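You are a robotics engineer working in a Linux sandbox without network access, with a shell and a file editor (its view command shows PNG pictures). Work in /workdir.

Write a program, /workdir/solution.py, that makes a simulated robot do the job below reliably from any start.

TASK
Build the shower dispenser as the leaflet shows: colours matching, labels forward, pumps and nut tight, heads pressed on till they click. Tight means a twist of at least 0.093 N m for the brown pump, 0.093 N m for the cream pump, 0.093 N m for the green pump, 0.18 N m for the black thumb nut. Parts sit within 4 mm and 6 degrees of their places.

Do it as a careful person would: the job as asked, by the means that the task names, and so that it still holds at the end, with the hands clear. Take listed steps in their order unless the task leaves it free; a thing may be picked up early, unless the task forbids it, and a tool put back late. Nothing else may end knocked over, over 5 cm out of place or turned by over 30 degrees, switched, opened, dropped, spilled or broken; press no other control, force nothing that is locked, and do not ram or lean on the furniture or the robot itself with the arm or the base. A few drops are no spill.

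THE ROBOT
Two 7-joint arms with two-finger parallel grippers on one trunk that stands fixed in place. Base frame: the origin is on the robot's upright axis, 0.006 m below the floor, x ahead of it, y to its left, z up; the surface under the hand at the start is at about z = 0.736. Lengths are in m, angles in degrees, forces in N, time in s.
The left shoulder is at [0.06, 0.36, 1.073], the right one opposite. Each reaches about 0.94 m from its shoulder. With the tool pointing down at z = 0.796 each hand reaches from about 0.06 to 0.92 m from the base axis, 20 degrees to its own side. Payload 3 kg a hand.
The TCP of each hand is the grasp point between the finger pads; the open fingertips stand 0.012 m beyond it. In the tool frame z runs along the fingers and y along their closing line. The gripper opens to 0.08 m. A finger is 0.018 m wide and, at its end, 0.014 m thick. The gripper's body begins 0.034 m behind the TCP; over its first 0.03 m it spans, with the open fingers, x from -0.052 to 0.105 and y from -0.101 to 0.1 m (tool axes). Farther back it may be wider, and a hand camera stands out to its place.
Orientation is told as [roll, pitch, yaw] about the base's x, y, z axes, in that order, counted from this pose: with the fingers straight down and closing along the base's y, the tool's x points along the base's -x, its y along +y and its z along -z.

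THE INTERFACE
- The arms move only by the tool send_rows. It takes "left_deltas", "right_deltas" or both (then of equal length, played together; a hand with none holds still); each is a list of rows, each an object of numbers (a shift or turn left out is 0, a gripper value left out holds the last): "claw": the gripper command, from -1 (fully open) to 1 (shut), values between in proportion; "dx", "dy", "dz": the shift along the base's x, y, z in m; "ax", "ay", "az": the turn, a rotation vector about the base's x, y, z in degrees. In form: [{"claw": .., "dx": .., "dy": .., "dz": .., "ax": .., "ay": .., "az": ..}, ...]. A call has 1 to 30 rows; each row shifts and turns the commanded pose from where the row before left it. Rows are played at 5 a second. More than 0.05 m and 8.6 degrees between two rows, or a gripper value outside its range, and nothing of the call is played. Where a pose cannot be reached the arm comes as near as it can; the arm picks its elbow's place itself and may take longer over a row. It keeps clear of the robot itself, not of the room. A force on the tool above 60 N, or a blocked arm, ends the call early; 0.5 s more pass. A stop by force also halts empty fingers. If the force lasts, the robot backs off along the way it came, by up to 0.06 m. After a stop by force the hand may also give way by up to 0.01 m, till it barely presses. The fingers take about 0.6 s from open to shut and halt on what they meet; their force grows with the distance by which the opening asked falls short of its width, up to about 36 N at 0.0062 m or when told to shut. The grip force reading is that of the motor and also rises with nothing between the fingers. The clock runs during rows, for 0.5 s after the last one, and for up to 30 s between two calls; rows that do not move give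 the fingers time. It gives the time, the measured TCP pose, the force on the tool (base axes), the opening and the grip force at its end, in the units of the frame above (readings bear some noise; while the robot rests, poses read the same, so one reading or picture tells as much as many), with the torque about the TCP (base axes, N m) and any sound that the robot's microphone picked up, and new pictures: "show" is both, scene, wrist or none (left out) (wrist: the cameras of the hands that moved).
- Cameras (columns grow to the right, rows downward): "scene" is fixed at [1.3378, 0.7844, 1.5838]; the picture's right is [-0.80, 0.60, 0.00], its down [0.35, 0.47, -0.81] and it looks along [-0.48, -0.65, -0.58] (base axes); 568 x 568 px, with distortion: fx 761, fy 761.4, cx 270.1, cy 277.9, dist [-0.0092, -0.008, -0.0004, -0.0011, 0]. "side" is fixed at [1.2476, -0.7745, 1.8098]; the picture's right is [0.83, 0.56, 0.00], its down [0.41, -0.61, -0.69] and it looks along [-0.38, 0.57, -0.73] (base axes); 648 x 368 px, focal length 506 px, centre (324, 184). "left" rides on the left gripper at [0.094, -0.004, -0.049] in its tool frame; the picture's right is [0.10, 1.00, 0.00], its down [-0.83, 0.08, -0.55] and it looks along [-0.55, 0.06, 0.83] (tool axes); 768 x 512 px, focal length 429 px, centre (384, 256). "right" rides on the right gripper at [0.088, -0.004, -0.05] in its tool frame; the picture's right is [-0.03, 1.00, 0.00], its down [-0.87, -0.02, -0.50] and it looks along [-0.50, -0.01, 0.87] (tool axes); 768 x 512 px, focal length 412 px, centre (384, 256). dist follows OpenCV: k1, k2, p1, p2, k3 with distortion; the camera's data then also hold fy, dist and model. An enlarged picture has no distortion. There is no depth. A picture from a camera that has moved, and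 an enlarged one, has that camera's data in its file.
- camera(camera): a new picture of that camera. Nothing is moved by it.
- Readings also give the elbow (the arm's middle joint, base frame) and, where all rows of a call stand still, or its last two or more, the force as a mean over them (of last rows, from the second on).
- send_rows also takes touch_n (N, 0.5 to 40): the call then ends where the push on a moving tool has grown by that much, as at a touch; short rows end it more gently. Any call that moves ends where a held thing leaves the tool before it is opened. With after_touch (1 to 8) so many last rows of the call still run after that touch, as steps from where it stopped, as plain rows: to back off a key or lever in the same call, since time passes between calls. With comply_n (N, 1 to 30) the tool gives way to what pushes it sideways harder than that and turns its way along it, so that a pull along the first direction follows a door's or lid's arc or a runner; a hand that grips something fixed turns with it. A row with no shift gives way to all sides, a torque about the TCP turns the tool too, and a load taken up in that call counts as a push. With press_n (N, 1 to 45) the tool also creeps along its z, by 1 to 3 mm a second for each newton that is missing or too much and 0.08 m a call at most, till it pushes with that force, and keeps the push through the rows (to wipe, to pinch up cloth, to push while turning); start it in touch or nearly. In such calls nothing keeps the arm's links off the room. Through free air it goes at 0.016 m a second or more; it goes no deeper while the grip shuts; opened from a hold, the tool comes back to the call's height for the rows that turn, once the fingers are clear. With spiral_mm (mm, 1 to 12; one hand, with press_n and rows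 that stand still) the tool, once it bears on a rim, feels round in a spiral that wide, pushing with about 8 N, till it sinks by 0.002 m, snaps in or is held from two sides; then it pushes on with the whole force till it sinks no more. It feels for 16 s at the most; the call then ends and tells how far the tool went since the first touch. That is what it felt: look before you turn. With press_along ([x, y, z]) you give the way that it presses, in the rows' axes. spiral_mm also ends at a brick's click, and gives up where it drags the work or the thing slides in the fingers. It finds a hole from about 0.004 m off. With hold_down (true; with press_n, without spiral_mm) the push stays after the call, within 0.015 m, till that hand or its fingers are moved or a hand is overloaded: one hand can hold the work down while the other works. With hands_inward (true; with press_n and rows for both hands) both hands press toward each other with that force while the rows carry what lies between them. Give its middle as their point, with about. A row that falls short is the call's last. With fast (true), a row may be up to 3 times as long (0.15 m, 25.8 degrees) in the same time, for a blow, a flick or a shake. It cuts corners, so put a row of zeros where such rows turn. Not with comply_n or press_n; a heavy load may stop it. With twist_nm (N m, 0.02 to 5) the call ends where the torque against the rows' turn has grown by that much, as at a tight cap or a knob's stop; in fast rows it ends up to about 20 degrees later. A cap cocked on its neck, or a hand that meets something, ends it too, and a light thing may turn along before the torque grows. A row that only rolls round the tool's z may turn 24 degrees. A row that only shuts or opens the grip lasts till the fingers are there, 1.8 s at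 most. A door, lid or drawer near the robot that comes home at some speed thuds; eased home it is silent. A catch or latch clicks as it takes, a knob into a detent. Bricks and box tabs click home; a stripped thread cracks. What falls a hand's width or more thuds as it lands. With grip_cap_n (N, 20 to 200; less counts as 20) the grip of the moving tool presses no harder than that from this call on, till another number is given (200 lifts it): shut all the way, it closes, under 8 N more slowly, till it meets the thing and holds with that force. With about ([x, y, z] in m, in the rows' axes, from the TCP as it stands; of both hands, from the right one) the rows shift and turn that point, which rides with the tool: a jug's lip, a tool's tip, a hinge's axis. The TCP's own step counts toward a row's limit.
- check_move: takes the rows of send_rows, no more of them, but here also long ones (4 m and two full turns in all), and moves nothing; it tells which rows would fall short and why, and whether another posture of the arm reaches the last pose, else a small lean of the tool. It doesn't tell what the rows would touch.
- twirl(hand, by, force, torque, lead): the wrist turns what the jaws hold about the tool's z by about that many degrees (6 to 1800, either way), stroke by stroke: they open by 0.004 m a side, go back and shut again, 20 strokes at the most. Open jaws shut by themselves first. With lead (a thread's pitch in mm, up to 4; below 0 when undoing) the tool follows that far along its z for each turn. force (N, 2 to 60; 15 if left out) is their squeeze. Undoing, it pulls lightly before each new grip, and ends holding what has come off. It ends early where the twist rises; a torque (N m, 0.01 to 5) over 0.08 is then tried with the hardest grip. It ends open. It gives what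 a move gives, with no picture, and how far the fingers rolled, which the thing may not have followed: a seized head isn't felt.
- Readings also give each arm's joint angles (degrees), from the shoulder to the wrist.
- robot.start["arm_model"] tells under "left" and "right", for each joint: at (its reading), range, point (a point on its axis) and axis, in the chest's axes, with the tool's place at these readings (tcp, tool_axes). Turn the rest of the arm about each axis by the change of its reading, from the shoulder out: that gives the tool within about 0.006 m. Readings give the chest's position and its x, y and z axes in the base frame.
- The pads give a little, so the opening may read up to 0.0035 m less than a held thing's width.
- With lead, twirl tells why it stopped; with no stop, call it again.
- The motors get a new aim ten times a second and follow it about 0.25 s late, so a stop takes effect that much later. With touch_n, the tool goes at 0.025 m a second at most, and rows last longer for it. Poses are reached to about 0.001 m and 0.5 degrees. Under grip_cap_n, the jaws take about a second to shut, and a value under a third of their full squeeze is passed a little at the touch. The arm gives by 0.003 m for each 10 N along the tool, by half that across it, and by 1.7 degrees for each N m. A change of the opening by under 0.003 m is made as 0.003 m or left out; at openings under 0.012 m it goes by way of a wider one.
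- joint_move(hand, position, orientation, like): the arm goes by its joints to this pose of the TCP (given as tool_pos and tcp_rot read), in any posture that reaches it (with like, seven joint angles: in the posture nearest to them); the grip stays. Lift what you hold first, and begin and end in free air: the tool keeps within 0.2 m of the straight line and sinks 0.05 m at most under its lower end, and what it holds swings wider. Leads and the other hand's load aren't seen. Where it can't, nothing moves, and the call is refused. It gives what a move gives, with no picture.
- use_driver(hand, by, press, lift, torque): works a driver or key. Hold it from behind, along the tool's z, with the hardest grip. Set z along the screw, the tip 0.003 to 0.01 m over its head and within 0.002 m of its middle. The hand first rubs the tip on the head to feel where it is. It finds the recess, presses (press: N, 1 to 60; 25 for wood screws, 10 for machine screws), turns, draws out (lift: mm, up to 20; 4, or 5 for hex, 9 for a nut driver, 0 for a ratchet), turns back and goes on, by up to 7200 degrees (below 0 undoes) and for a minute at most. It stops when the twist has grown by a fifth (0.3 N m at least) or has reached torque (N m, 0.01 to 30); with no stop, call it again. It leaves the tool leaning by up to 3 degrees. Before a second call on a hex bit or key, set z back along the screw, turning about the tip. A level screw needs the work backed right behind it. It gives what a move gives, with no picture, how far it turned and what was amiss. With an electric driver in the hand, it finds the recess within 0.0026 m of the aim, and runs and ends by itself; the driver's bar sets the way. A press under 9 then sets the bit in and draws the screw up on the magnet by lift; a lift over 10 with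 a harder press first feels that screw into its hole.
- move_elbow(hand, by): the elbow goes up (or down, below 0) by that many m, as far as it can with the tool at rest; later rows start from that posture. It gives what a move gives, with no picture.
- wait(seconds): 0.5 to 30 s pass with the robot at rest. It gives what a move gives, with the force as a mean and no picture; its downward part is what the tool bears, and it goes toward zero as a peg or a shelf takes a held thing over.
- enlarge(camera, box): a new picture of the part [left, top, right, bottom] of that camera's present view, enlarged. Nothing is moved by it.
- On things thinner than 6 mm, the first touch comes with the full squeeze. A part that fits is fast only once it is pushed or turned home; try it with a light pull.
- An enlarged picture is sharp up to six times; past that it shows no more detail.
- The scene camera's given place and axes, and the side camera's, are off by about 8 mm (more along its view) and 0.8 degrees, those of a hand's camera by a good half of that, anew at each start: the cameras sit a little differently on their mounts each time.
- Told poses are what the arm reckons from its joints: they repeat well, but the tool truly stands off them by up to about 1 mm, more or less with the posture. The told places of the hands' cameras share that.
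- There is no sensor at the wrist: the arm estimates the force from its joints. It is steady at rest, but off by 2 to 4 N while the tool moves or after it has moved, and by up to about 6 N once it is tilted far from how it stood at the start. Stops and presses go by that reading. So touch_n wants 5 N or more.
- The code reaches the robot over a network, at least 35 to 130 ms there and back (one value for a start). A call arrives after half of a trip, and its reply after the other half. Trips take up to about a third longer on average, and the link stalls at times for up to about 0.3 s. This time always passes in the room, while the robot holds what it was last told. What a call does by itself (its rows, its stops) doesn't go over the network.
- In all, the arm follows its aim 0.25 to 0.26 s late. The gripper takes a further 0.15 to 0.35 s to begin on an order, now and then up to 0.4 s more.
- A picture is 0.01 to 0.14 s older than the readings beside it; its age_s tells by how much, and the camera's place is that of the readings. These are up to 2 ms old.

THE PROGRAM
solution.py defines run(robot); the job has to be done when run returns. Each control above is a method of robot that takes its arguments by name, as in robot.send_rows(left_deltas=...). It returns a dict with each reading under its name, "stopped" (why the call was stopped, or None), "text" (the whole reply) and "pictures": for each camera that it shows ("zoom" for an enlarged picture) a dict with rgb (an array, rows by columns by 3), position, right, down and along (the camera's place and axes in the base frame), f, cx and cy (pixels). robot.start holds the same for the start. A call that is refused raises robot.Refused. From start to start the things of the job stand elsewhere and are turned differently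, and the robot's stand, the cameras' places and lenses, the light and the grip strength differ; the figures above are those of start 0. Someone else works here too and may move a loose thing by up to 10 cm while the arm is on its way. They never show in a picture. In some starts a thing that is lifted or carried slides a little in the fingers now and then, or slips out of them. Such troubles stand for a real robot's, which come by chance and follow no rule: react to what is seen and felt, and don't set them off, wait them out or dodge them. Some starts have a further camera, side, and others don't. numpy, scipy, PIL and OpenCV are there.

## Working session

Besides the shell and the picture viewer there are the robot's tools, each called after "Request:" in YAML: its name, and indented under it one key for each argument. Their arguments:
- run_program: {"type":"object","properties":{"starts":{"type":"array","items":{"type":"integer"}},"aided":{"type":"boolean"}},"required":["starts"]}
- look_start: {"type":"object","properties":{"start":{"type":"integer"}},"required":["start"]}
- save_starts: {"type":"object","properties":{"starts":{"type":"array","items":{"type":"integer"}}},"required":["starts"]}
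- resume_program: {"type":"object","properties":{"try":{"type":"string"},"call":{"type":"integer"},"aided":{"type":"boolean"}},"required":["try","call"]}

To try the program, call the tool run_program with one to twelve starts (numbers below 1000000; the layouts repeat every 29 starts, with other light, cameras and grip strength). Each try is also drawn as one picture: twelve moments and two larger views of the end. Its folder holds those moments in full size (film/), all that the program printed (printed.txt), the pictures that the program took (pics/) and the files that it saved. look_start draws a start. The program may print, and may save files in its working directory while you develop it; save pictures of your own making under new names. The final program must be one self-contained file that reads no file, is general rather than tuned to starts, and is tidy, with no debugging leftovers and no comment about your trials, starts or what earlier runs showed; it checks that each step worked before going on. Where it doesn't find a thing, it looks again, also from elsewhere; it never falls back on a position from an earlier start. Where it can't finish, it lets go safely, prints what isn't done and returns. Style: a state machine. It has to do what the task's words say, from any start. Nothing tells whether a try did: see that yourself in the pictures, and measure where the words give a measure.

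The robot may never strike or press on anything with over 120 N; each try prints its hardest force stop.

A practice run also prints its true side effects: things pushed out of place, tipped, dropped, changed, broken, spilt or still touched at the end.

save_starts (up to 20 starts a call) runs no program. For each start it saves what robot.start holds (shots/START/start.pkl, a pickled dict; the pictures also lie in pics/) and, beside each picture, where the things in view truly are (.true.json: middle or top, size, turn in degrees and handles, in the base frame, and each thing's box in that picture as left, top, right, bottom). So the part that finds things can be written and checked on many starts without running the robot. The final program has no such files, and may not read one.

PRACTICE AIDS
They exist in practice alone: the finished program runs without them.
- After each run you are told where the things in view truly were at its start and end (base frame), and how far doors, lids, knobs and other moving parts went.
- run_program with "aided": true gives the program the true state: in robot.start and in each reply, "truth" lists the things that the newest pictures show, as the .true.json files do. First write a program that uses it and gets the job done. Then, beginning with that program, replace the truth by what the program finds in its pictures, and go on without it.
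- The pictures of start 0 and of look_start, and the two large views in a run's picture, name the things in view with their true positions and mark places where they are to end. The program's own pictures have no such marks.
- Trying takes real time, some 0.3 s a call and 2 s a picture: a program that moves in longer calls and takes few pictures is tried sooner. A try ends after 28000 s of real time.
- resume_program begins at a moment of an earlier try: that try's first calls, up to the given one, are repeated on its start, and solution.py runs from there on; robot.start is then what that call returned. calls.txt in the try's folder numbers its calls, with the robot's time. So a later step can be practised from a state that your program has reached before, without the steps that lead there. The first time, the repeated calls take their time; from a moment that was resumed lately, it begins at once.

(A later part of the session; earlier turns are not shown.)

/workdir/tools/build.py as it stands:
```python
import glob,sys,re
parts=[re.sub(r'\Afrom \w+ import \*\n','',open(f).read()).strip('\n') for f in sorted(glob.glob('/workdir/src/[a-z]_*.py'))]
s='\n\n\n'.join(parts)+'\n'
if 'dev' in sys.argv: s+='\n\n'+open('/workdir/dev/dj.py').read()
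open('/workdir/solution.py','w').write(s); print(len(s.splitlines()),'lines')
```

```bash
cd /workdir; cat src/g_job.py
```

```text
from f_plan import *
# ---------------------------------------------------------------- looking

class Eyes:
    """Takes the hands' cameras to where they see what is wanted."""

    def __init__(self, scene, hands):
        self.scene, self.hands = scene, hands

    def survey(self, board):
        """Views of the board from above, by both hands."""
        views = []
        board = board if board[1, 0] > 0 else board @ turn(Z, 180)
        for hand, side in zip(self.hands, (1, -1)):
            for x, y in ((0.36, 0.17), (0.12, 0.17), (0.12, -0.15), (0.36, -0.15)):
                offsets = box((0, 0.07 * side, 0.14 * side), (0, 0.06, 0.12), [0])
                tools, costs = hand.aims(apply(board, offsets + [x * side, y, 0.42]), apply(board, 0.9 * x * side * X))
                costs = costs + 8 * norm(offsets)[:, None] + 0.5 * np.abs(tools[..., :3, 0] @ board[:3, 0])
                choice = hand.choose(tools.reshape(-1, 4, 4), costs.ravel())
                if choice:
                    hand.travel(*choice[1:])
                    views.append(hand.picture())
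            hand.park()
        return views

    def look_at(self, points, subject=None, count=2, nearest=0.22, facing=None):
        """Views of the points from directions well apart; if normals are given, of a face with one of them."""
        target, others, views = points.mean(0), self.scene.bodies([subject]), []
        bearing, slant, _ = box(ALL_ROUND[::3] + 30 * self.scene.random.random(), (8, 22, 36, 50, 62), [0]).T
        directions = (turn(Z, bearing) @ turn(Y, slant))[:, :3, 2]
        hidden = [np.any([body.hides(points, target + 0.3 * way, MM) for body in others], axis=0).mean()
                  for way in directions]
        costs, distances = 5 * np.array(hidden) + ((slant - 30) / 45) ** 2, nearest + np.array([0, 0.08, 0.18])
        if facing is not None:
            costs[angle(directions[:, None], facing).min(1) > 60] = np.inf
        for _ in range(count):
            choices = []
            for hand in self.hands:
                tools, leans = hand.aims((target + np.multiply.outer(distances, directions)).reshape(-1, 3), target)
                total = 0.5 * leans + np.add.outer(4 * distances, costs).reshape(-1, 1) + 0.4 * hand.parked
                choice = hand.choose(tools.reshape(-1, 4, 4), total.ravel())
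                choices += [(*choice, hand)] if choice else []
            if choices:
                _, posture, tool, hand = min(choices, key=lambda choice: choice[0])
                hand.travel(posture, tool)
                views.append(hand.picture())
                costs += 3 * np.exp(-(angle(directions, views[-1].eye - target) / 40) ** 2)
        return views

    def look_past(self, hand, target, view, count):
        """Views of a point from different sides, past what the hand holds. view is the one from where it is now."""
        scene, home, views = self.scene, hand.aim, []
        rolls, offsets = np.arange(-120, 121, 30), box(*[np.arange(-2, 3) * 0.05] * 2, (0, 0.03, 0.07))
        tools = (shift(offsets)[:, None] @ about(target, turn(Z, rolls)) @ home).reshape(-1, 4, 4)
        costs = np.add.outer(norm(offsets) / 0.06, np.abs(rolls) / 120).ravel()
        keep = np.all([view.sees(apply(home @ inverse(tools), target - drop * Z), [hand.load], 3 * MM)
                       for drop in (0, 0.01)], axis=0)
        keep = np.flatnonzero(keep)[np.argsort(costs[keep])[:150]]
        postures, able = hand.chain.solve(tools[keep], hand.posture, 25)
        able &= (hand.chain.strain(postures) < 1.2) & (hand.room(postures, scene.obstacles([hand.load])) > 8 * MM)
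        tools, costs = tools[keep], np.where(able | (costs[keep] == 0), costs[keep], np.inf)
        eyes = apply(tools @ inverse(home), view.eye)
        others = scene.bodies([hand.load])
        costs[[any(body.hides(target[None], eye)[0] for body in others) for eye in eyes]] = np.inf
        while len(views) < count and np.isfinite(costs).any():
            k = costs.argmin()
            if costs[k] > 0:
                hand.travel(postures[k], tools[k])
            views.append(hand.picture() if costs[k] > 0 else view)
            costs += 3 * np.cos(np.radians(heading(eyes - target) - heading(eyes[k] - target))) ** 2
            costs[k] = np.inf
        return views

    def gauge(self, hand):
        """Finds how a part sits in the fingers, between which it may slide and pivot. Gives the view that showed it."""
        part, view, axes = hand.load, hand.picture(), hand.pose[:3, :3]
        others, before = self.scene.bodies([part]), hand.pose @ hand.hold
        poses = hand.pose @ turn(Y, np.arange(-30, 31, 3)) @ hand.hold
        slips = box(np.arange(-8, 9), [0], np.arange(-4, 9)) * 1.5 * MM @ axes.T
        scores = likeness(part.shape, poses, slips, [view], others, 1.5 * MM)
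        slid = (shift(slips[scores.argmax(1)]) @ poses)[np.argsort(-scores.max(1))[:5]]
        found = []
        for part.pose in (*poses[5:-5], *slid):
            fit(part, [view], (3, 2, 1), others, PINCHED, axes)
            doubt = 0.1 * np.tanh(apart(part.pose, before, 6 * MM, 7))
            found.append((agreement(part, [view], others, 0.7 * MM) - doubt, part.pose))
        score, part.pose = max(found, key=lambda item: item[0])
        if score > 0.2:
            fit(part, [view], (1, 0.7), others, PINCHED + [0, 0, 0, 0, 0.015, 0], axes)
            hand.sighted(view.eye)
        part.pose = hand.pose @ hand.hold
        return view


# ---------------------------------------------------------------- the job

MOST_TRIES = 14
# A part has gone into its place once it is less than so many millimetres above its goal.
ENTERED = {"bottle": 4.0, "pump": 2.0, "plate": 3.5, "nut": 10.0, "head": 5.5}
# The pitch (mm) of each thread, the twist (N m) it is given, well over what counts as tight, and where it is gripped.
THREADS = {"pump": (3.0, 0.17, 19.0), "nut": (1.0, 0.3, 14.5)}
HOVER = np.array([0.05 * Z])
# Offsets (tool x, y) at which a part is tried when it does not go in at once.
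PECKS = np.vstack([0 * X] + [ring(radius, 0, sides=sides)[np.argsort(np.arange(sides) % (sides // 2), kind="stable")]
                             for radius, sides in ((1.3, 6), (2.5, 12))]) * MM


class Job:
    """The state machine. Each state is a method that does one thing, checks it and gives the next state."""

    def __init__(self, robot):
        self.robot, self.scene = robot, Scene()
        self.hands = [Hand(robot, name, self.scene) for name in HANDS]
        self.hands[0].other, self.hands[1].other = self.hands[::-1]
        self.eyes = Eyes(self.scene, self.hands)
        self.part = self.move = self.fresh = None
        self.to_shift, self.setbacks, self.surveys = [], [], 0

    def run(self, state):
        while state:
            try:
                state = state()
            except (Trouble, self.robot.Refused) as trouble:
                print(f"Trouble: {trouble}")
                state = self.recover if state != self.finish else self.report

    @property
    def due(self):
        """The parts of the leaflet's first step that is not complete."""
        pending = [part for part in self.scene.parts.values() if not part.done]
        return [part for part in pending if STEPS.index(part.kind) == min(STEPS.index(p.kind) for p in pending)]

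    # -- finding out what to do

    def survey(self):
        """Finds the board, the holder, what stands round them and the parts."""
        scene, pictures = self.scene, dict(self.robot.start["pictures"])
        self.surveys += 1
        for hand in self.hands:
            hand.slide(shift(Z * max(1.15 - hand.pose[2, 3], 0)) @ hand.pose, 0.04, claw=-0.25)
        for hand in self.hands:
            hand.park()
        for name in pictures if self.surveys > 1 else ():
            pictures[name] = self.robot.camera(camera=name)["pictures"][name]
        board = find_board([View(picture) for picture in pictures.values()])
        views = [] if board is None else self.eyes.survey(board @ turn(Z, 8 * (self.surveys - 1)))
        found = views and find_fixture(board, views)
        if not found:
            raise Trouble("the holder and its board were not found")
        scene.furnish(*found)
        views = [scene.balance(view) for view in views]
        scene.furniture += filter(None, [find_leaflet(scene.table, views), find_basket(scene.table, views)])
        for part in scene.parts.values():
            scene.find(part, views)
        scene.read_order(views)
        for part in scene.loose():
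            if part.kind == "bottle":
                scene.read_label(part, views)
        self.to_shift = [part for part in scene.loose() if boxed_in(scene, self.hands, part)]
        return self.choose

    def choose(self):
        """Picks the part to deal with next: one that is missing, one that must be shifted, or one that is due."""
        def rank(part):
            return Planner(self.scene, self.hands, part).pick_cost + part.tries // 3 * 4 - 4 * (part is self.part)

        if self.scene.fixture is None:
            return self.survey if self.surveys < 3 else self.finish
        due = [part for part in self.due if part.tries < MOST_TRIES]
        if not due:
            return self.finish
        missing = [part for part in self.scene.parts.values() if part.pose is None and (part in due or not part.sought)]
        self.to_shift = [part for part in self.to_shift if part in self.scene.loose() and part.tries < MOST_TRIES // 2]
        if missing or self.to_shift or len(due) == 1:
            self.part = (missing + self.to_shift + due)[0]
        else:
            self.part = min(due, key=rank)
        self.part.tries += 1
        if missing:
            return self.search
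        return self.plan if self.part is self.fresh else self.inspect

    def search(self):
        """Looks for a missing part, first where it was last and then at whatever has not been seen yet."""
        scene, part, views = self.scene, self.part, []
        cells = apply(scene.table, box(np.arange(-0.48, 0.5, 0.02), np.arange(-0.3, 0.26, 0.02), [0.022]))
        if part.hope is None:
            near = scene.fixture.middle if part.last_seen is None else part.last_seen
            part.hope = 0.05 + np.exp(-(norm((cells - near)[:, :2]) / 0.12) ** 2)
            part.hope *= scene.clearance(cells[:, None]) > 4 * MM
        hope, neighbours = part.hope, norm(cells[:, None] - cells) < 0.07
        for _ in range(8):
            patch = neighbours[(neighbours @ hope).argmax()]
            patch = cells[patch & (hope > 0.3 * hope[patch].max())]
            views = views[-2:] + self.eyes.look_at(patch, nearest=0.3)
            part.sought = not (views and scene.find(part, views))
            if not part.sought:
                return self.inspect
            for view in views[-2:]:
                hope[view.sees(cells, scene.bodies()) & (norm(cells - view.eye) < 0.45)] *= 0.2
            hope[norm(cells - patch.mean(0)) < 0.07] *= 0.3
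        part.tries += 3
        raise Trouble(f"the {part.name} was not found")

    def inspect(self):
        """Looks at the part from close by, and at whatever lies round it."""
        scene, part = self.scene, self.part
        points, before = apply(part.pose, part.shape.skin[::len(part.shape.skin) // 40]), part.centre
        views = self.eyes.look_at(points[scene.clearance(points[:, None], [part]) > -MM], part)
        if not views:
            raise Trouble(f"the {part.name} cannot be looked at")
        scene.review(views, part)
        if not scene.find(part, views) or norm(part.centre - before) > 0.05:
            return self.choose
        for _ in range(3 if part.kind == "bottle" else 0):
            doubtful = scene.read_label(part, views)
            if len(doubtful):
                views += self.eyes.look_at(apply(part.pose, ring(BOTTLE_HALF, LABEL_ROWS[0], sides=4) * scene.unit), part, 1,
                                           facing=doubtful)
        self.fresh, part.hope = part, None
        return self.judge

    def judge(self):
        """Decides from what was seen whether the part is home, needs fastening or has to be taken up."""
        part = self.part
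        beside, above, turned = self.scene.misfit(part)
        if part in self.due and part.faced and beside < 4.5 and turned < 20:
            home = above < 3 and turned < 5
            if home and (part.fastened or part.kind in ("bottle", "plate")):
                part.done = True
            elif part.kind in THREADS and above < 12.5 and turned < 10 and part.tries < MOST_TRIES:
                part.tries += 1
                return self.screw
        if part in self.to_shift and part.handled and not boxed_in(self.scene, self.hands, part):
            self.to_shift.remove(part)
        return self.choose if part.handled else self.plan

    def plan(self):
        """Works out how to bring the part nearer to its seat."""
        part, self.fresh = self.part, None
        planner = Planner(self.scene, self.hands, part)
        part.pose = planner.place
        other = None if planner.picks else hindrance(self.scene, self.hands, part)
        if other and other.tries < MOST_TRIES // 2:
            self.to_shift.insert(0, other)
            return self.choose
        barred = [purpose for purpose in self.setbacks if planner.holder and self.setbacks.count(purpose) > 1]
        self.move = planner.best(barred if part in self.due and part.faced else barred + ["seat"])
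        if not self.move:
            part.tries += 1
            raise Trouble(f"there is no clear way to move the {part.name}")
        return self.carry if planner.holder else self.approach

    # -- taking a part

    def approach(self):
        """Brings the open fingers near the part and makes sure that it is still there."""
        scene, part, move, hand = self.scene, self.part, self.move, self.move.hand
        if hand.width > move.opening + 3 * MM:
            hand.jaws(move.opening)
        hand.travel(move.pick_posture, shift(move.way_in[-1]) @ part.pose @ move.entry)
        hand.jaws(move.opening)
        view, others = hand.picture(), scene.bodies([part])
        if view.sees(apply(part.pose, part.shape.solids[0]), others).mean() > 0.5:
            fit(part, [view], (4, 2.5, 1.5, 1), others, NUDGED)
            if scene.credit(part, [view]) < 0.55 * part.clarity and not scene.dread(hand.pose) > 0.5:
                scene.mishaps.append(hand.pose)
                raise Trouble(f"the {part.name} is not where it was")
        return self.grasp if move.grip else self.shove

    def shove(self):
        """Slides a part that cannot be lifted along the board, between the fingers or ahead of them."""
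        part, move, hand = self.part, self.move, self.move.hand
        tool, part.handled = part.pose @ move.entry, True
        self.scene.mishaps.append(tool)
        if not hand.enter(tool):
            raise Trouble(f"the hand met something on its way to the {part.name}")
        if move.purpose == "shove":
            hand.jaws(0)
        end = shift(move.way_out[-1]) @ tool
        hand.slide(end, 0.005, touch_n=8)
        part.pose = shift(difference(end, hand.aim)[:3]) @ move.goal
        if move.purpose == "shove":
            hand.jaws(0.018)
        hand.withdraw(np.vstack([0 * Z, move.way_in]) - 3 * MM * unit(move.way_out))
        return self.inspect

    def grasp(self):
        """Closes the fingers on the part and lifts it clear."""
        part, move, hand = self.part, self.move, self.move.hand
        tool, hover, part.handled, part.fastened = part.pose @ move.entry, hand.aim, True, False
        if hand.enter(tool):
            hand.jaws(0)
            if max(move.grip.widths - 6 * MM, EMPTY) < hand.width < move.grip.widths + 3 * MM:
                short = (inverse(hand.pose) @ tool)[:3, 3] * [1, 0, 1]
                hand.take(part, move.grip, shift(short) @ inverse(move.grip.poses))
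                self.setbacks = []
                if hand.withdraw(move.way_out):
                    return self.gauge
                hand.slide(tool, touch_n=15)
            hand.let_go(move.opening)
        hand.haven = hover
        self.scene.mishaps.append(tool)
        raise Trouble(f"the fingers did not get the {part.name}")

    def gauge(self):
        """Sees how the part sits in the fingers, and plans anew if that is not as meant."""
        hand = self.move.hand
        self.eyes.gauge(hand)
        as_meant = apart(inverse(hand.hold), self.move.grip.poses, 4 * MM, 8) < 1
        return self.carry if as_meant and not self.setbacks else self.plan

    # -- setting it down

    def carry(self):
        """Takes the part to just above where it is to go."""
        move, hand = self.move, self.move.hand
        hand.travel(move.place_posture, shift(move.way_down[-1]) @ move.goal @ inverse(hand.hold))
        return self.aim

    def aim(self):
        """Looks once more at the part in the fingers, and at the thing that it is to go into or onto."""
        scene, part, move, hand = self.scene, self.part, self.move, self.move.hand
        view, posture = self.eyes.gauge(hand), hand.posture
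        if apart(inverse(hand.hold), move.grip.poses, 6 * MM, 12) > 1:
            raise Trouble(f"the {part.name} has slid in the fingers")
        if move.purpose != "seat":
            on_board = inverse(scene.fixture.pose) @ move.goal
            scene.track([view])
            move.goal = scene.fixture.pose @ on_board
            return self.insert if move.purpose == "rack" else self.set_down
        seat, views = scene.seat(part), [view]
        if part.kind != "bottle":
            views = self.eyes.look_past(hand, scene.opening(part), view, 1 if part.kind == "pump" else 2)
        for other in views:
            other.blinds.append(Body(part.shape, other.tool @ hand.hold))
        move.goal = scene.sight_seat(part, views) @ inverse(seat) @ move.goal
        if any(other is not view for other in views):
            hand.travel(posture, shift(move.way_down[-1]) @ move.goal @ inverse(hand.hold))
            self.eyes.gauge(hand)
        return self.insert

    def set_down(self):
        """Lowers the part onto a free spot."""
        move, hand = self.move, self.move.hand
        tool = move.goal @ inverse(hand.hold)
        hand.slide(shift(move.way_down[-1]) @ tool)
        hand.slide(shift(-MM * Z) @ tool, 0.004, touch_n=6)
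        if hand.pose[2, 3] > tool[2, 3] + 7 * MM:
            self.scene.mishaps.append(tool)
            raise Trouble(f"the {self.part.name} met something on its way down")
        return self.release

    def insert(self):
        """Lowers the part into its seat or the rack; where it does not go in, feels round for the opening."""
        scene, part, move, hand = self.scene, self.part, self.move, self.move.hand
        tool = move.goal @ inverse(hand.hold)
        height = move.way_down[-1, 2]
        for offset in apply(turn(Z, heading(np.cross(tool[:3, 1], Z))), PECKS if self.setbacks else PECKS[:7]):
            hand.slide(shift(offset + height * Z) @ tool)
            hand.slide(shift(offset - 4 * MM * Z) @ tool, 0.003, touch_n=6)
            if hand.pose[2, 3] - tool[2, 3] < ENTERED[part.kind] * scene.unit:
                return self.press if part.kind == "head" else self.release
            hand.slide(shift(3 * MM * Z) @ hand.aim)
            height = hand.aim[2, 3] - tool[2, 3]
        scene.mishaps.append(tool)
        raise Trouble(f"the {part.name} does not go into its place")

    def press(self):
        """Pushes the head that the fingers hold onto its stem."""
        self.part.fastened = self.move.hand.press_down()
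        return self.release

    def release(self):
        """Opens the fingers and draws them back."""
        part, move, hand = self.part, self.move, self.move.hand
        hand.let_go(move.grip.widths + 8 * MM)
        if not hand.withdraw(move.way_back):
            raise Trouble(f"the hand was held back on its way from the {part.name}")
        if move.purpose != "seat" or part.fastened:
            return self.inspect
        return {"pump": self.screw, "nut": self.screw, "head": self.push}.get(part.kind, self.inspect)

    # -- fastening it

    def hover(self, point, opening):
        """Brings a hand upright over a point of the part. Gives the hand, and its pose for where the point is seen."""
        scene, part, choices = self.scene, self.part, []
        tools = shift(point) @ turn(Z, ALL_ROUND) @ pose(TOOL_DOWN)
        for hand in self.hands:
            postures, costs = hand.reach_along(tools, [HOVER], scene.obstacles([part]))
            costs += np.abs(postures[:, 6] - (hand.chain.low + hand.chain.high)[6] / 2) + 0.4 * hand.parked
            choices.append((costs.min(), hand, postures[costs.argmin()], tools[costs.argmin()]))
        cost, hand, posture, tool = min(choices, key=lambda choice: choice[0])
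        if cost == np.inf:
            raise Trouble(f"no hand reaches the {part.name} from above")
        hand.travel(posture, shift(HOVER[0]) @ tool)
        hand.jaws(opening)
        before = part.centre
        fit(part, [hand.picture()], (4, 2.5, 1.5, 1), scene.bodies([part]), SHIFTED)
        return hand, shift(part.centre - before) @ tool

    def push(self):
        """Pushes a head that has not clicked yet with the shut fingertips."""
        hand, tool = self.hover(self.part.pose[:3, 3] + (HEAD * self.scene.unit + 0.016) * Z, 0)
        hand.clicked = False
        self.part.fastened = hand.enter(tool) and hand.press_down()
        hand.withdraw(HOVER)
        return self.inspect

    def screw(self):
        """Runs a pump or the nut down its thread from above, and twists it tight."""
        scene, part = self.scene, self.part
        lead, torque, height = THREADS[part.kind]
        opening, above = np.ptp(part.shape.solids[0][:, 0]) + 0.012, max(scene.misfit(part)[1], 0) * scene.unit
        hand, tool = self.hover(part.pose[:3, 3] + height * scene.unit * Z, opening)
        if not hand.enter(tool):
            raise Trouble(f"the fingers met something on their way to the {part.name}")
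        left, part.fastened = 360 * (above + 2 * MM) / (lead * MM) + 180, False
        while left > 30 and not part.fastened:
            left -= max(hand.twirl(min(left, 1800), lead), 90)
            if "twist" in hand.stopped:
                hand.slide(pose(tool[:3, :3], hand.aim[:3, 3]))
                part.fastened = hand.wring(torque, opening)
            elif hand.stopped:
                break
        part.pose = shift(part.pose[:3, 3] - np.clip(tool[2, 3] - hand.pose[2, 3], 0, above) * Z)
        hand.jaws(opening)
        hand.withdraw(HOVER)
        return self.inspect

    # -- when things go wrong, and the end

    def recover(self):
        """Takes the hands back to free air after a step has failed."""
        self.fresh = None
        for hand in self.hands:
            haven, hand.haven = hand.haven, None
            if haven is not None and apart(hand.pose, haven, 3 * MM, 3) > 1:
                hand.slide(haven, touch_n=20)
        if any(hand.load for hand in self.hands):
            self.setbacks.append(self.move and self.move.purpose)
            return self.gauge if self.move and len(self.setbacks) < 7 else self.put_down
        return self.choose

    def put_down(self):
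        """Lowers what the hand holds till it rests, and lets go."""
        hand = next(hand for hand in self.hands if hand.load)
        hand.haven = hand.aim
        try:
            hand.slide(shift(-Z * self.scene.lift(hand.load)) @ hand.aim, 0.004, touch_n=6)
        finally:
            hand.let_go(hand.width + 0.01)
        return self.recover

    def finish(self):
        """Takes both hands clear of the work."""
        for hand in self.hands:
            hand.park()
        return self.report

    def report(self):
        """Tells what is left undone."""
        pending = [part.name for part in self.scene.parts.values() if not part.done]
        if not self.scene.parts:
            print("Nothing is done: the holder was not found.")
        elif pending:
            print("Not done:", ", ".join(pending))
        else:
            print("The dispenser is built.")


def run(robot):
    job = Job(robot)
    job.run(job.survey)
```

```bash
cd /workdir; cat dev/dj.py; cat dev/rp.py; cat tools/lg.py; cat tools/ed.py; cat tools/par.sh
```

```text
"""dev only: appended after the built program; logs states, true errors, overlays and light snapshots"""
import sys; sys.path[:0]=['/workdir/dev']
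from harness import Logged,overlay
import pickle,time,traceback,os
TN={'bottle':'dispenser bottle','pump':'pump','head':'pump head'}
def tname(p): return {'plate':'lock plate','nut':'black thumb nut'}.get(p.kind) or f'{p.colour} {TN[p.kind]}'
def terr(job,p):
    t=job.robot.truth.get(tname(p))
    if p.pose is None: return 'LOST'+(str(t['centre']) if t else '')
    s='tilt %.1f'%tilt(p.pose)
    if t: s+='/%s err %s yaw %.1f'%(t.get('tilt'),((p.middle-t['centre'])/MM).round(1),wrap(heading(p.pose[:3,0])-t['yaw']))
    m=job.scene.misfit(p)
    return s+(' misfit %.1f %.1f %.1f'%m if m[0]<15 else '')
def snap(job):
    S=job.scene
    if S.fixture is None: return None
    return dict(n=job.robot.n,unit=S.unit,fix=S.fixture.pose,holder=S.holder.pose,table=S.table,order=S.order,mishaps=list(S.mishaps),furn=[(b.shape.solids,b.pose) for b in S.furniture[2:]],
      parts={k:{a:v for a,v in p.__dict__.items() if a!='shape'} for k,p in S.parts.items()},part=job.part and (job.part.kind,job.part.colour),
      hands=[dict(pose=h.pose,aim=h.aim,posture=h.posture,width=h.width,hold=h.hold,illusion=h.illusion,grip=h.grip and h.grip.__dict__,mount=dict(h.mount.__dict__),load=h.load and (h.load.kind,h.load.colour)) for h in job.hands])
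STATES=[n for n,f in Job.__dict__.items() if callable(f) and n not in('run','__init__')]
def wrapstate(name):
    f=getattr(Job,name)
    def g(self,*a):
        if a: return f(self,*a)
        self.robot.state=name; t0=time.process_time(); self.snaps.append((name,snap(self)))
        print(f"[{len(self.snaps)-1}] {name.upper()} {self.part.name if self.part else ''} t={self.robot.clock:.0f}")
        if sum(n=='recover' for n,_ in self.snaps)>int(open('/workdir/LIMIT').read()): raise KeyboardInterrupt
        if self.robot.clock>2800: raise KeyboardInterrupt
        try: return f(self)
        finally:
            p,m,S=self.part,self.move,self.scene; o=[]
            if name=='survey' and S.fixture: o=[f'\n      {q.name} {terr(self,q)} {q.faced}' for q in S.parts.values()]+[[q.name for q in self.to_shift],S.unit,len(S.furniture)]
            if name=='plan' and m: o=[m.purpose,m.hand.name,'lean %.0f w %.1f cost %.1f'%(m.grip.leans,m.grip.widths/MM,m.cost),(m.grip.poses[:3,3]/S.unit).round(0),'SWIVEL'*bool(m.entry is not None and apart(m.entry,m.grip.poses,MM,3)>1)] if m.grip else [m.purpose,m.hand.name,(m.way_out[-1]/MM).round()]
            if name in('inspect','approach','gauge','aim','search'): o=[terr(self,p),p.faced]
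            if name in('insert','press','screw','push') and p.pose is not None: o=['misfit %.1f %.1f %.1f'%S.misfit(p),p.fastened]
            if name=='judge': o=['DONE' if p.done else '']
            t=self.robot.truth.get('dispenser holder')
            if name in('aim','inspect') and t: o+=['holder err',((S.holder.middle-t['centre'])/MM).round(1),round(wrap(heading(S.holder.pose[:3,0])-t['yaw']),1)]
            if name=='aim' and m.purpose=='seat': o+=['mate',((m.goal-S.seat(p))[:2,3]/MM).round(1)]
            if name in('gauge','aim') and m.hand.load: o+=['hold',(difference(inverse(m.grip.poses),m.hand.hold)*([1e3]*3+[57.3]*3)).round(1)]
            if o or time.process_time()-t0>3: print('    =',*o,'cpu %.0f'%(time.process_time()-t0))
            pickle.dump((self.start0,self.snaps,self.shots),open('snaps.pkl','wb'))
    g.__name__=name; setattr(Job,name,g)
for n in STATES: wrapstate(n)
_pic=Hand.picture
def picture(self):
    v=_pic(self); job=self.robot.job; flush(job); job.last=(v,f'{self.robot.n:04d}_{self.robot.state}')
    job.shots.append(dict(n=self.robot.n,k=len(job.snaps)-1,hand=self.name,told=v.told,f=v.f,tool=v.tool,width=v.width,truth=dict(self.robot.truth)))
    return v
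def flush(job): pass
Hand.picture=picture
def run(robot):
    real=sys.stdout; sys.stdout=open('log.txt','w',buffering=1); t0=time.time()
    r=Logged(robot); job=r.job=Job(r); job.snaps,job.shots=[],[]
    job.start0={k:v for k,v in robot.start.items() if k!='pictures'}; job.start0['pictures']={n:{**p,'rgb':p['rgb'][:1,:1]} for n,p in robot.start['pictures'].items()}
    try: job.run(job.survey)
    except KeyboardInterrupt: print('STOPPED')
    except Exception: traceback.print_exc(file=sys.stdout)
    print('END t=%.0f real %.0f'%(r.clock,time.time()-t0)); sys.stdout=real
    L=open('log.txt').read().splitlines(); print(*[l[:110] for l in L if l.startswith('Trouble')][:6],*L[-2:],sep='\n')
"""offline replay of a dev run's snapshots and pictures"""
import sys,pickle,glob,time; sys.path[:0]=['/workdir/src','/workdir/tools']
import numpy; numpy.set_printoptions(suppress=True,legacy='1.25',linewidth=200)
from g_job import *
from common import grid
TN={'bottle':'dispenser bottle','pump':'pump','head':'pump head'}
def tname(p): return {'plate':'lock plate','nut':'black thumb nut'}.get(p.kind) or f'{p.colour} {TN[p.kind]}'
class Run:
    def __init__(s,name):
        s.dir=sorted(glob.glob(f'/workdir/runs/*{name}'))[-1]; s.start,s.snaps,s.shots=pickle.load(open(s.dir+'/snaps.pkl','rb')); s.Refused=KeyError
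        s.files=sorted((f for f in glob.glob(s.dir+'/pics/*.png') if not f.split('/')[-1].startswith('000_')),key=lambda f:int(f.split('/')[-1].split('_')[0])); s.j=None
    def job(s,k):
        d=s.snaps[k][1]
        if s.j is None:
            s.j=j=Job(s); S=j.scene; S.furnish(Body(None,d['fix']),d['unit']/MM)
            S.furniture+=[Body(Shape([c/MM for c in so],spacing=8,grain=5),p) for so,p in d['furn']]
        j=s.j; S=j.scene; S.fixture.pose,S.holder.pose,S.table,S.order,S.mishaps=d['fix'],d['holder'],d['table'],d['order'],list(d['mishaps'])
        for key,p in S.parts.items(): p.__dict__.update(d['parts'][key])
        for h,e in zip(j.hands,d['hands']):
            h.mount.__dict__.update(e['mount']); h.illusion=e.get('illusion'); h.pose,h.aim,h.posture,h.width,h.hold=(e[a] for a in('pose','aim','posture','width','hold')); h.grip=e['grip'] and Grips(**e['grip']); h.load=e['load'] and S.parts[e['load']]
        j.part=d['part'] and S.parts[d['part']]
        return j
    def views(s,k):
        j=s.job(max(k,1)); out=[]
        for f,sh in zip(s.files,s.shots):
            if sh['k']==k:
                T=sh['told']; h=j.hands[HANDS.index(sh['hand'])]
                v=View(dict(rgb=cv2.imread(f)[...,::-1],f=sh['f'],cx=384,cy=256,right=T[:3,0],down=T[:3,1],along=T[:3,2],position=T[:3,3]),h.mount,sh['tool'],sh['width']); v.truth=sh['truth']; v.hand=h
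                out.append(j.scene.balance(v))
        return out
def draw(view,bodies,others=None,k=1,col=(255,0,255),img=None):
    img=cv2.resize(view.rgb,None,fx=k,fy=k,interpolation=cv2.INTER_CUBIC) if img is None else img
    for b in bodies:
        if b.pose is None: continue
        t=Trace(b,view,[o for o in (bodies if others is None else others) if o.pose is not None],3000)
        for p in (view.project(apply(b.pose,b.shape.points[t.index]))[0]+0.5)*k-0.5: cv2.circle(img,tuple(np.round(p*8).astype(int).tolist()),6,col,-1,cv2.LINE_AA,3)
    return img
def crop(img,view,point,half,k=1):
    c=np.clip(view.project(point)[0],half,view.size-half).astype(int)*k; return img[c[1]-half*k:c[1]+half*k,c[0]-half*k:c[0]+half*k]
def show(imgs,n=2,W=1150):
    g=grid([np.ascontiguousarray(i[...,::-1]) for i in imgs],n); k=min(1,W/g.shape[1]); cv2.imwrite('/workdir/v/a.png',cv2.resize(g,None,fx=k,fy=k,interpolation=cv2.INTER_AREA))
def err(p,v): t=v.truth[tname(p)]; return ((p.middle-t['centre'])/MM).round(1),round(wrap(heading(p.pose[:3,0])-t['yaw']),1),tilt(p.pose).round(1),t.get('tilt')
def D(a,b): return (difference(a,b)*([1e3]*3+[57.3]*3)).round(1)
if __name__=='__main__':
    R=Run(sys.argv[1]); out=[]
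    for k in map(int,sys.argv[2:]):
        vs=R.views(k); j=R.job(min(k+1,len(R.snaps)-1))
        for v in vs:
            if v.hand.load: v.hand.load.pose=v.tool@v.hand.hold
            out.append(draw(v,j.scene.bodies()))
    show(out)
# compact view of a run's log: lg.py RUN [from [to]] ; -v shows calls
import sys,glob,re
a=[x for x in sys.argv[1:] if x[0]!='-']; L=open(sorted(glob.glob(f'/workdir/runs/*{a[0]}'))[-1]+'/log.txt').read().splitlines()
lo,hi=(int(a[1]) if len(a)>1 else 1),(int(a[2]) if len(a)>2 else 9999); k=0; cur=''; out=[]; q='-q' in sys.argv
for l in L:
    m=re.match(r'\[(\d+)\] (\w+) (.*) t=(\d+)',l)
    if m: k=int(m[1]); cur=f'{k} {m[2][:5]} {m[3][:1]}{m[3].split()[-1][:2] if m[3] else ""}'; st=m[2]; pecks=0; continue
    if not lo<=k<=hi: continue
    if l.startswith('   #'):
        pecks+='touch_n: 6' in l
        if '-v' in sys.argv or re.search('heard|left the tool|60 N|blocked',l) and not(st=='PRESS' and 'click' in l and q): out.append(f'{k} '+re.sub(r'send_ | Tz \S+|\| $','',l.strip())[:170])
    elif l.startswith('    ='):
        t=re.sub(r' cpu [0-9]$|True |holder err.*?\] \S+' if '-h' not in sys.argv else ' cpu [0-9]$','',l[5:]).strip(); t=re.sub(r'\s+',' ',t)
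        if st=='INSERT': t+=f' pecks {pecks}'
        if t and not(q and st not in('PLAN','INSERT','SCREW','PUSH','SEARCH') and 'LOST' not in t): out.append(cur+' '+t)
    else: out.append(f'{k} '+l[:170])
print('\n'.join(out))
def sub(f,*pairs):
    p='/workdir/src/'+f+'.py' if '/' not in f else f; s=open(p).read()
    for a,b in zip(pairs[::2],pairs[1::2]):
        assert s.count(a)==1,(s.count(a),a); s=s.replace(a,b)
    open(p,'w').write(s)
def between(f,a,b,new):
    """replace from marker a up to (not including) marker b"""
    p='/workdir/src/'+f+'.py'; s=open(p).read(); assert s.count(a)==1,(s.count(a),a)
    i=s.index(a); j=s.index(b,i+1) if b else len(s); open(p,'w').write(s[:i]+new+s[j:])
#!/bin/bash
# par.sh script args...: split args over two processes
export OPENBLAS_NUM_THREADS=1; f=$1; shift; a=("$@"); n=$(( (${#a[@]}+1)/2 ))
python $f "${a[@]:0:$n}" > /tmp/o1 2>&1 & python $f "${a[@]:$n}" > /tmp/o2 2>&1; wait; cat /tmp/o1 /tmp/o2
```

```bash
cd /workdir; python tools/build.py; cat dev/harness.py; python tools/lg.py 032_start8 -q | tail -60
```

```text
2554 lines
"""dev only: logging wrapper round the robot, checkpoints, overlays"""
import numpy; numpy.set_printoptions(suppress=True,legacy='1.25',linewidth=200)
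import pickle,time,json,os,re,sys,cv2,numpy as np
class Logged:
    def __init__(s,robot):
        s.r=robot; s.start=robot.start; s.Refused=robot.Refused; s.n=0; s.clock=0; s.state=''; s.truth={t['name']:t for t in robot.start.get('truth',[])}
    def __getstate__(s): return {'start':s.start,'n':s.n,'truth':s.truth}
    def __setstate__(s,d): s.__dict__.update(d)
    def __getattr__(s,name):
        if name.startswith('_') or name=='r': raise AttributeError(name)
        def call(**k):
            s.n+=1
            if os.path.exists('STOP') or os.path.exists('/workdir/STOP'): raise KeyboardInterrupt
            r=getattr(s.r,name)(**k); s.clock=r.get('clock',s.clock)
            s.truth.update({t['name']:t for t in r.get('truth') or []})
            h=k.get('hand') or ('left' if 'left_deltas' in k else 'right' if 'right_deltas' in k else None)
            if h and (name!='joint_move' or r['stopped'] or 'heard' in r['text']):
                rows=k.get(h+'_deltas',[]); d=[round(1000*sum(x.get(a,0) for x in rows),1) for a in ('dx','dy','dz')]
                opt={a:b for a,b in k.items() if not a.endswith('deltas') and a not in('hand','like','position','orientation')}
                if rows and 'claw' in rows[0]: opt['w']=round(40*(1-rows[0]['claw']),1)
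                extra=[l for l in r['text'].splitlines() if l.strip() and not re.match(r'(left|right|stopped|clock|chest|truth|Played \d+ of|played)',l)]
                print(f"   #{s.n} {h[0]} {name[:5]} {d if any(d) else ''} {opt or ''} z {r[h+'_tool_pos'][2]:.4f} F {r[h+'_ft_force']} Tz {r[h+'_ft_torque'][2]} w {1000*r[h+'_gripper_width']:.1f} g {r[h+'_grip_force']} {'STOP '+re.sub(r'; the commanded.*|stopped in | \(.* hand\)','',r['stopped']).replace('the force on the tool changed by as much as was asked','touch') if r['stopped'] else ''} | {' '.join(extra)[:260]}".replace("'",''),flush=True)
            return r
        return call
def overlay(ns,name,view,bodies,others=None):
    img=view.rgb.copy()
    for b in bodies:
        if b.pose is None: continue
        t=ns['Trace'](b,view,bodies if others is None else others,4000)
        for p in view.project(ns['apply'](b.pose,b.shape.points[t.index]))[0]: cv2.circle(img,tuple(np.round(p*8).astype(int).tolist()),7,(255,0,255),-1,cv2.LINE_AA,3)
    os.makedirs('ov',exist_ok=True); cv2.imwrite(f'ov/{name}.jpg',img[...,::-1],[cv2.IMWRITE_JPEG_QUALITY,92])
def checkpoint(job,tag):
    pickle.dump(job,open(f'ck_{job.robot.n}.pkl','wb')); print('CHECKPOINT',job.robot.n,tag,flush=True)
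def restore(robot,path):
    job=pickle.load(open(path,'rb')); job.robot.r=robot; job.robot.Refused=robot.Refused
    r=robot.wait(seconds=0.5); job.robot.n+=1
    for h in job.hands: h.note(r)
    return job

def quiet():
    sys.stdout=open('log.txt','w',buffering=1)
4 PLAN bhe spot right lean 10 w 25.5 cost 1.6 [-1. 1. 21.]
17 PLAN gbo seat left lean 0 w 22.9 cost 0.7 [ 0. 0. 95.]
23 INSER gbo misfit 0.1 0.5 0.3 False pecks 1
30 PLAN bbo seat left lean 0 w 22.9 cost 0.7 [ 0. 0. 95.]
36 INSER bbo misfit 2.5 0.3 0.1 False pecks 4
43 PLAN cbo seat right lean 0 w 22.9 cost 0.9 [ 0. 0. 95.]
49 INSER cbo misfit 0.4 0.8 0.3 False pecks 1
56 PLAN cpu seat left lean 80 w 31.5 cost 3.1 [0. 5. 9.]
62 INSER cpu misfit 0.6 4.6 0.1 False pecks 1
64 SCREW cpu misfit 1.0 0.3 0.0 cpu 0
70 PLAN bpu seat left lean 40 w 31.5 cost 2.3 [ 0. 3. 17.]
76 INSER bpu misfit 1.5 5.5 0.1 False pecks 3
78 SCREW bpu misfit 1.4 0.2 0.0 cpu 0
84 PLAN gpu seat right lean 80 w 31.5 cost 3.3 [0. 2. 9.]
90 INSER gpu misfit 2.8 4.5 0.2 False pecks 3
92 SCREW gpu misfit 2.1 0.7 0.0 cpu 0
98 PLAN spl seat left lean 0 w 2.1 cost 1.2 [-31. -22. 18.]
104 INSER spl misfit 2.0 -0.2 0.0 False pecks 1
111 PLAN bnu seat right lean 0 w 24.6 cost 1.1 [ 0. 0. 15.]
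117 INSER bnu misfit 0.9 8.2 0.1 False pecks 3
119 SCREW bnu misfit 0.9 3.8 0.0 cpu 0
126 PLAN bhe seat left lean 0 w 25.5 cost 0.7 [ 0. 0. 16.]
132 INSER bhe misfit 1.5 2.5 0.4 False pecks 3
133 #549 l [0.0, 0.0, -45.0] {touch_n: 40} z 0.8795 F [-5.5, 1.2, 3.6] w 23.7 g 67.3 STOP row 8: touch | heard: snap
140 PLAN che seat right lean 10 w 25.5 cost 1.0 [ 0. 1. 16.]
146 INSER che misfit 2.6 2.1 0.3 False pecks 3
147 #609 r [0.0, 0.0, -45.0] {touch_n: 40} z 0.8770 F [-1.4, -2.2, 3.6] w 24.6 g 66.7 STOP row 8: touch | heard: snap
154 PLAN ghe spot right lean 20 w 25.5 cost 1.2 [-1. -2. 20.]
155 Trouble: the green head is not where it was
162 Trouble: there is no clear way to move the green head
167 Trouble: there is no clear way to move the green head
172 Trouble: there is no clear way to move the green head
177 Trouble: there is no clear way to move the green head
182 Trouble: there is no clear way to move the green head
187 Trouble: there is no clear way to move the green head
191 Not done: green head
191 END t=1432 real 2288
```

Request:
run_program:
  starts: [10,11]

```text
start 10: the program ran to its end; ended at 1667 s after 775 calls; force stops 0; side effects: none; picture: runs/033_start10/film.png
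truly, at the start (base frame, m): brown dispenser bottle middle [0.561, -0.22, 0.783], turned -92.0 degrees; cream dispenser bottle middle [0.613, -0.454, 0.778], turned 9.0 degrees; green dispenser bottle middle [0.583, -0.338, 0.783], turned 20.0 degrees; lock plate middle [0.813, -0.2, 0.743], turned 114.0 degrees; brown pump middle [0.592, 0.17, 0.749], turned -27.0 degrees; cream pump middle [0.601, 0.024, 0.749], turned -5.0 degrees; green pump middle [0.782, -0.006, 0.749], turned -109.0 degrees; black thumb nut middle [0.795, 0.184, 0.743], turned -71.0 degrees; brown pump head middle [0.732, 0.213, 0.745], turned -141.0 degrees; cream pump head middle [0.855, 0.035, 0.746], turned -92.0 degrees; green pump head middle [0.695, 0.083, 0.745], turned 171.0 degrees; shower dispenser leaflet middle [0.406, 0.02, 0.858], turned 87.0 degrees; dispenser holder middle [0.665, -0.067, 0.798], turned 84.0 degrees; dispenser work board middle [0.696, -0.07, 0.767], turned 84.0 degrees
truly, at the end (base frame, m): brown dispenser bottle middle [0.669, -0.132, 0.791], turned 84.0 degrees; cream dispenser bottle middle [0.677, -0.068, 0.791], turned 84.0 degrees; green dispenser bottle middle [0.684, -0.003, 0.791], turned 84.0 degrees; lock plate middle [0.658, -0.066, 0.853], turned 84.0 degrees; brown pump middle [0.669, -0.132, 0.815], turned -55.0 degrees; cream pump middle [0.677, -0.068, 0.815], turned 71.0 degrees; green pump middle [0.684, -0.003, 0.815], turned 170.0 degrees; black thumb nut middle [0.628, -0.063, 0.855], turned -160.0 degrees; brown pump head middle [0.683, -0.133, 0.872], turned 84.0 degrees; cream pump head middle [0.691, -0.069, 0.872], turned 83.0 degrees; green pump head middle [0.697, -0.005, 0.872], turned 83.0 degrees
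Trouble: the brown pump has slid in the fingers
The dispenser is built.

start 11: the program ran to its end; ended at 1828 s after 879 calls; force stops 0; side effects: none; picture: runs/033_start11/film.png
truly, at the start (base frame, m): brown dispenser bottle middle [0.659, -0.3, 0.789], turned 130.0 degrees; cream dispenser bottle middle [0.719, -0.385, 0.789], turned 54.0 degrees; green dispenser bottle middle [0.655, -0.226, 0.789], turned 33.0 degrees; lock plate middle [0.836, -0.317, 0.749], turned 85.0 degrees; brown pump middle [0.862, 0.019, 0.755], turned -121.0 degrees; cream pump middle [0.591, -0.152, 0.748], turned 175.0 degrees; green pump middle [0.67, 0.18, 0.755], turned 147.0 degrees; black thumb nut middle [0.81, 0.205, 0.749], turned 177.0 degrees; brown pump head middle [0.56, 0.073, 0.751], turned -102.0 degrees; cream pump head middle [0.519, 0.196, 0.751], turned -35.0 degrees; green pump head middle [0.648, 0.253, 0.751], turned 57.0 degrees; shower dispenser leaflet middle [0.434, -0.099, 0.859], turned 101.0 degrees; dispenser holder middle [0.686, -0.051, 0.804], turned 101.0 degrees; dispenser work board middle [0.718, -0.045, 0.773], turned 101.0 degrees
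truly, at the end (base frame, m): brown dispenser bottle middle [0.709, -0.113, 0.797], turned 98.0 degrees; cream dispenser bottle middle [0.698, -0.048, 0.797], turned 100.0 degrees; green dispenser bottle middle [0.686, 0.016, 0.797], turned 100.0 degrees; lock plate middle [0.678, -0.052, 0.86], turned 99.0 degrees; brown pump middle [0.709, -0.113, 0.822], turned 132.0 degrees; cream pump middle [0.698, -0.048, 0.822], turned 92.0 degrees; green pump middle [0.686, 0.016, 0.822], turned 122.0 degrees; black thumb nut middle [0.648, -0.058, 0.863], turned 136.0 degrees; brown pump head middle [0.723, -0.111, 0.879], turned 101.0 degrees; cream pump head middle [0.711, -0.045, 0.879], turned 102.0 degrees; green pump head middle [0.699, 0.018, 0.879], turned 99.0 degrees
Trouble: the green pump does not go into its place
Trouble: the cream head does not go into its place
Trouble: the cream head does not go into its place
The dispenser is built.
```

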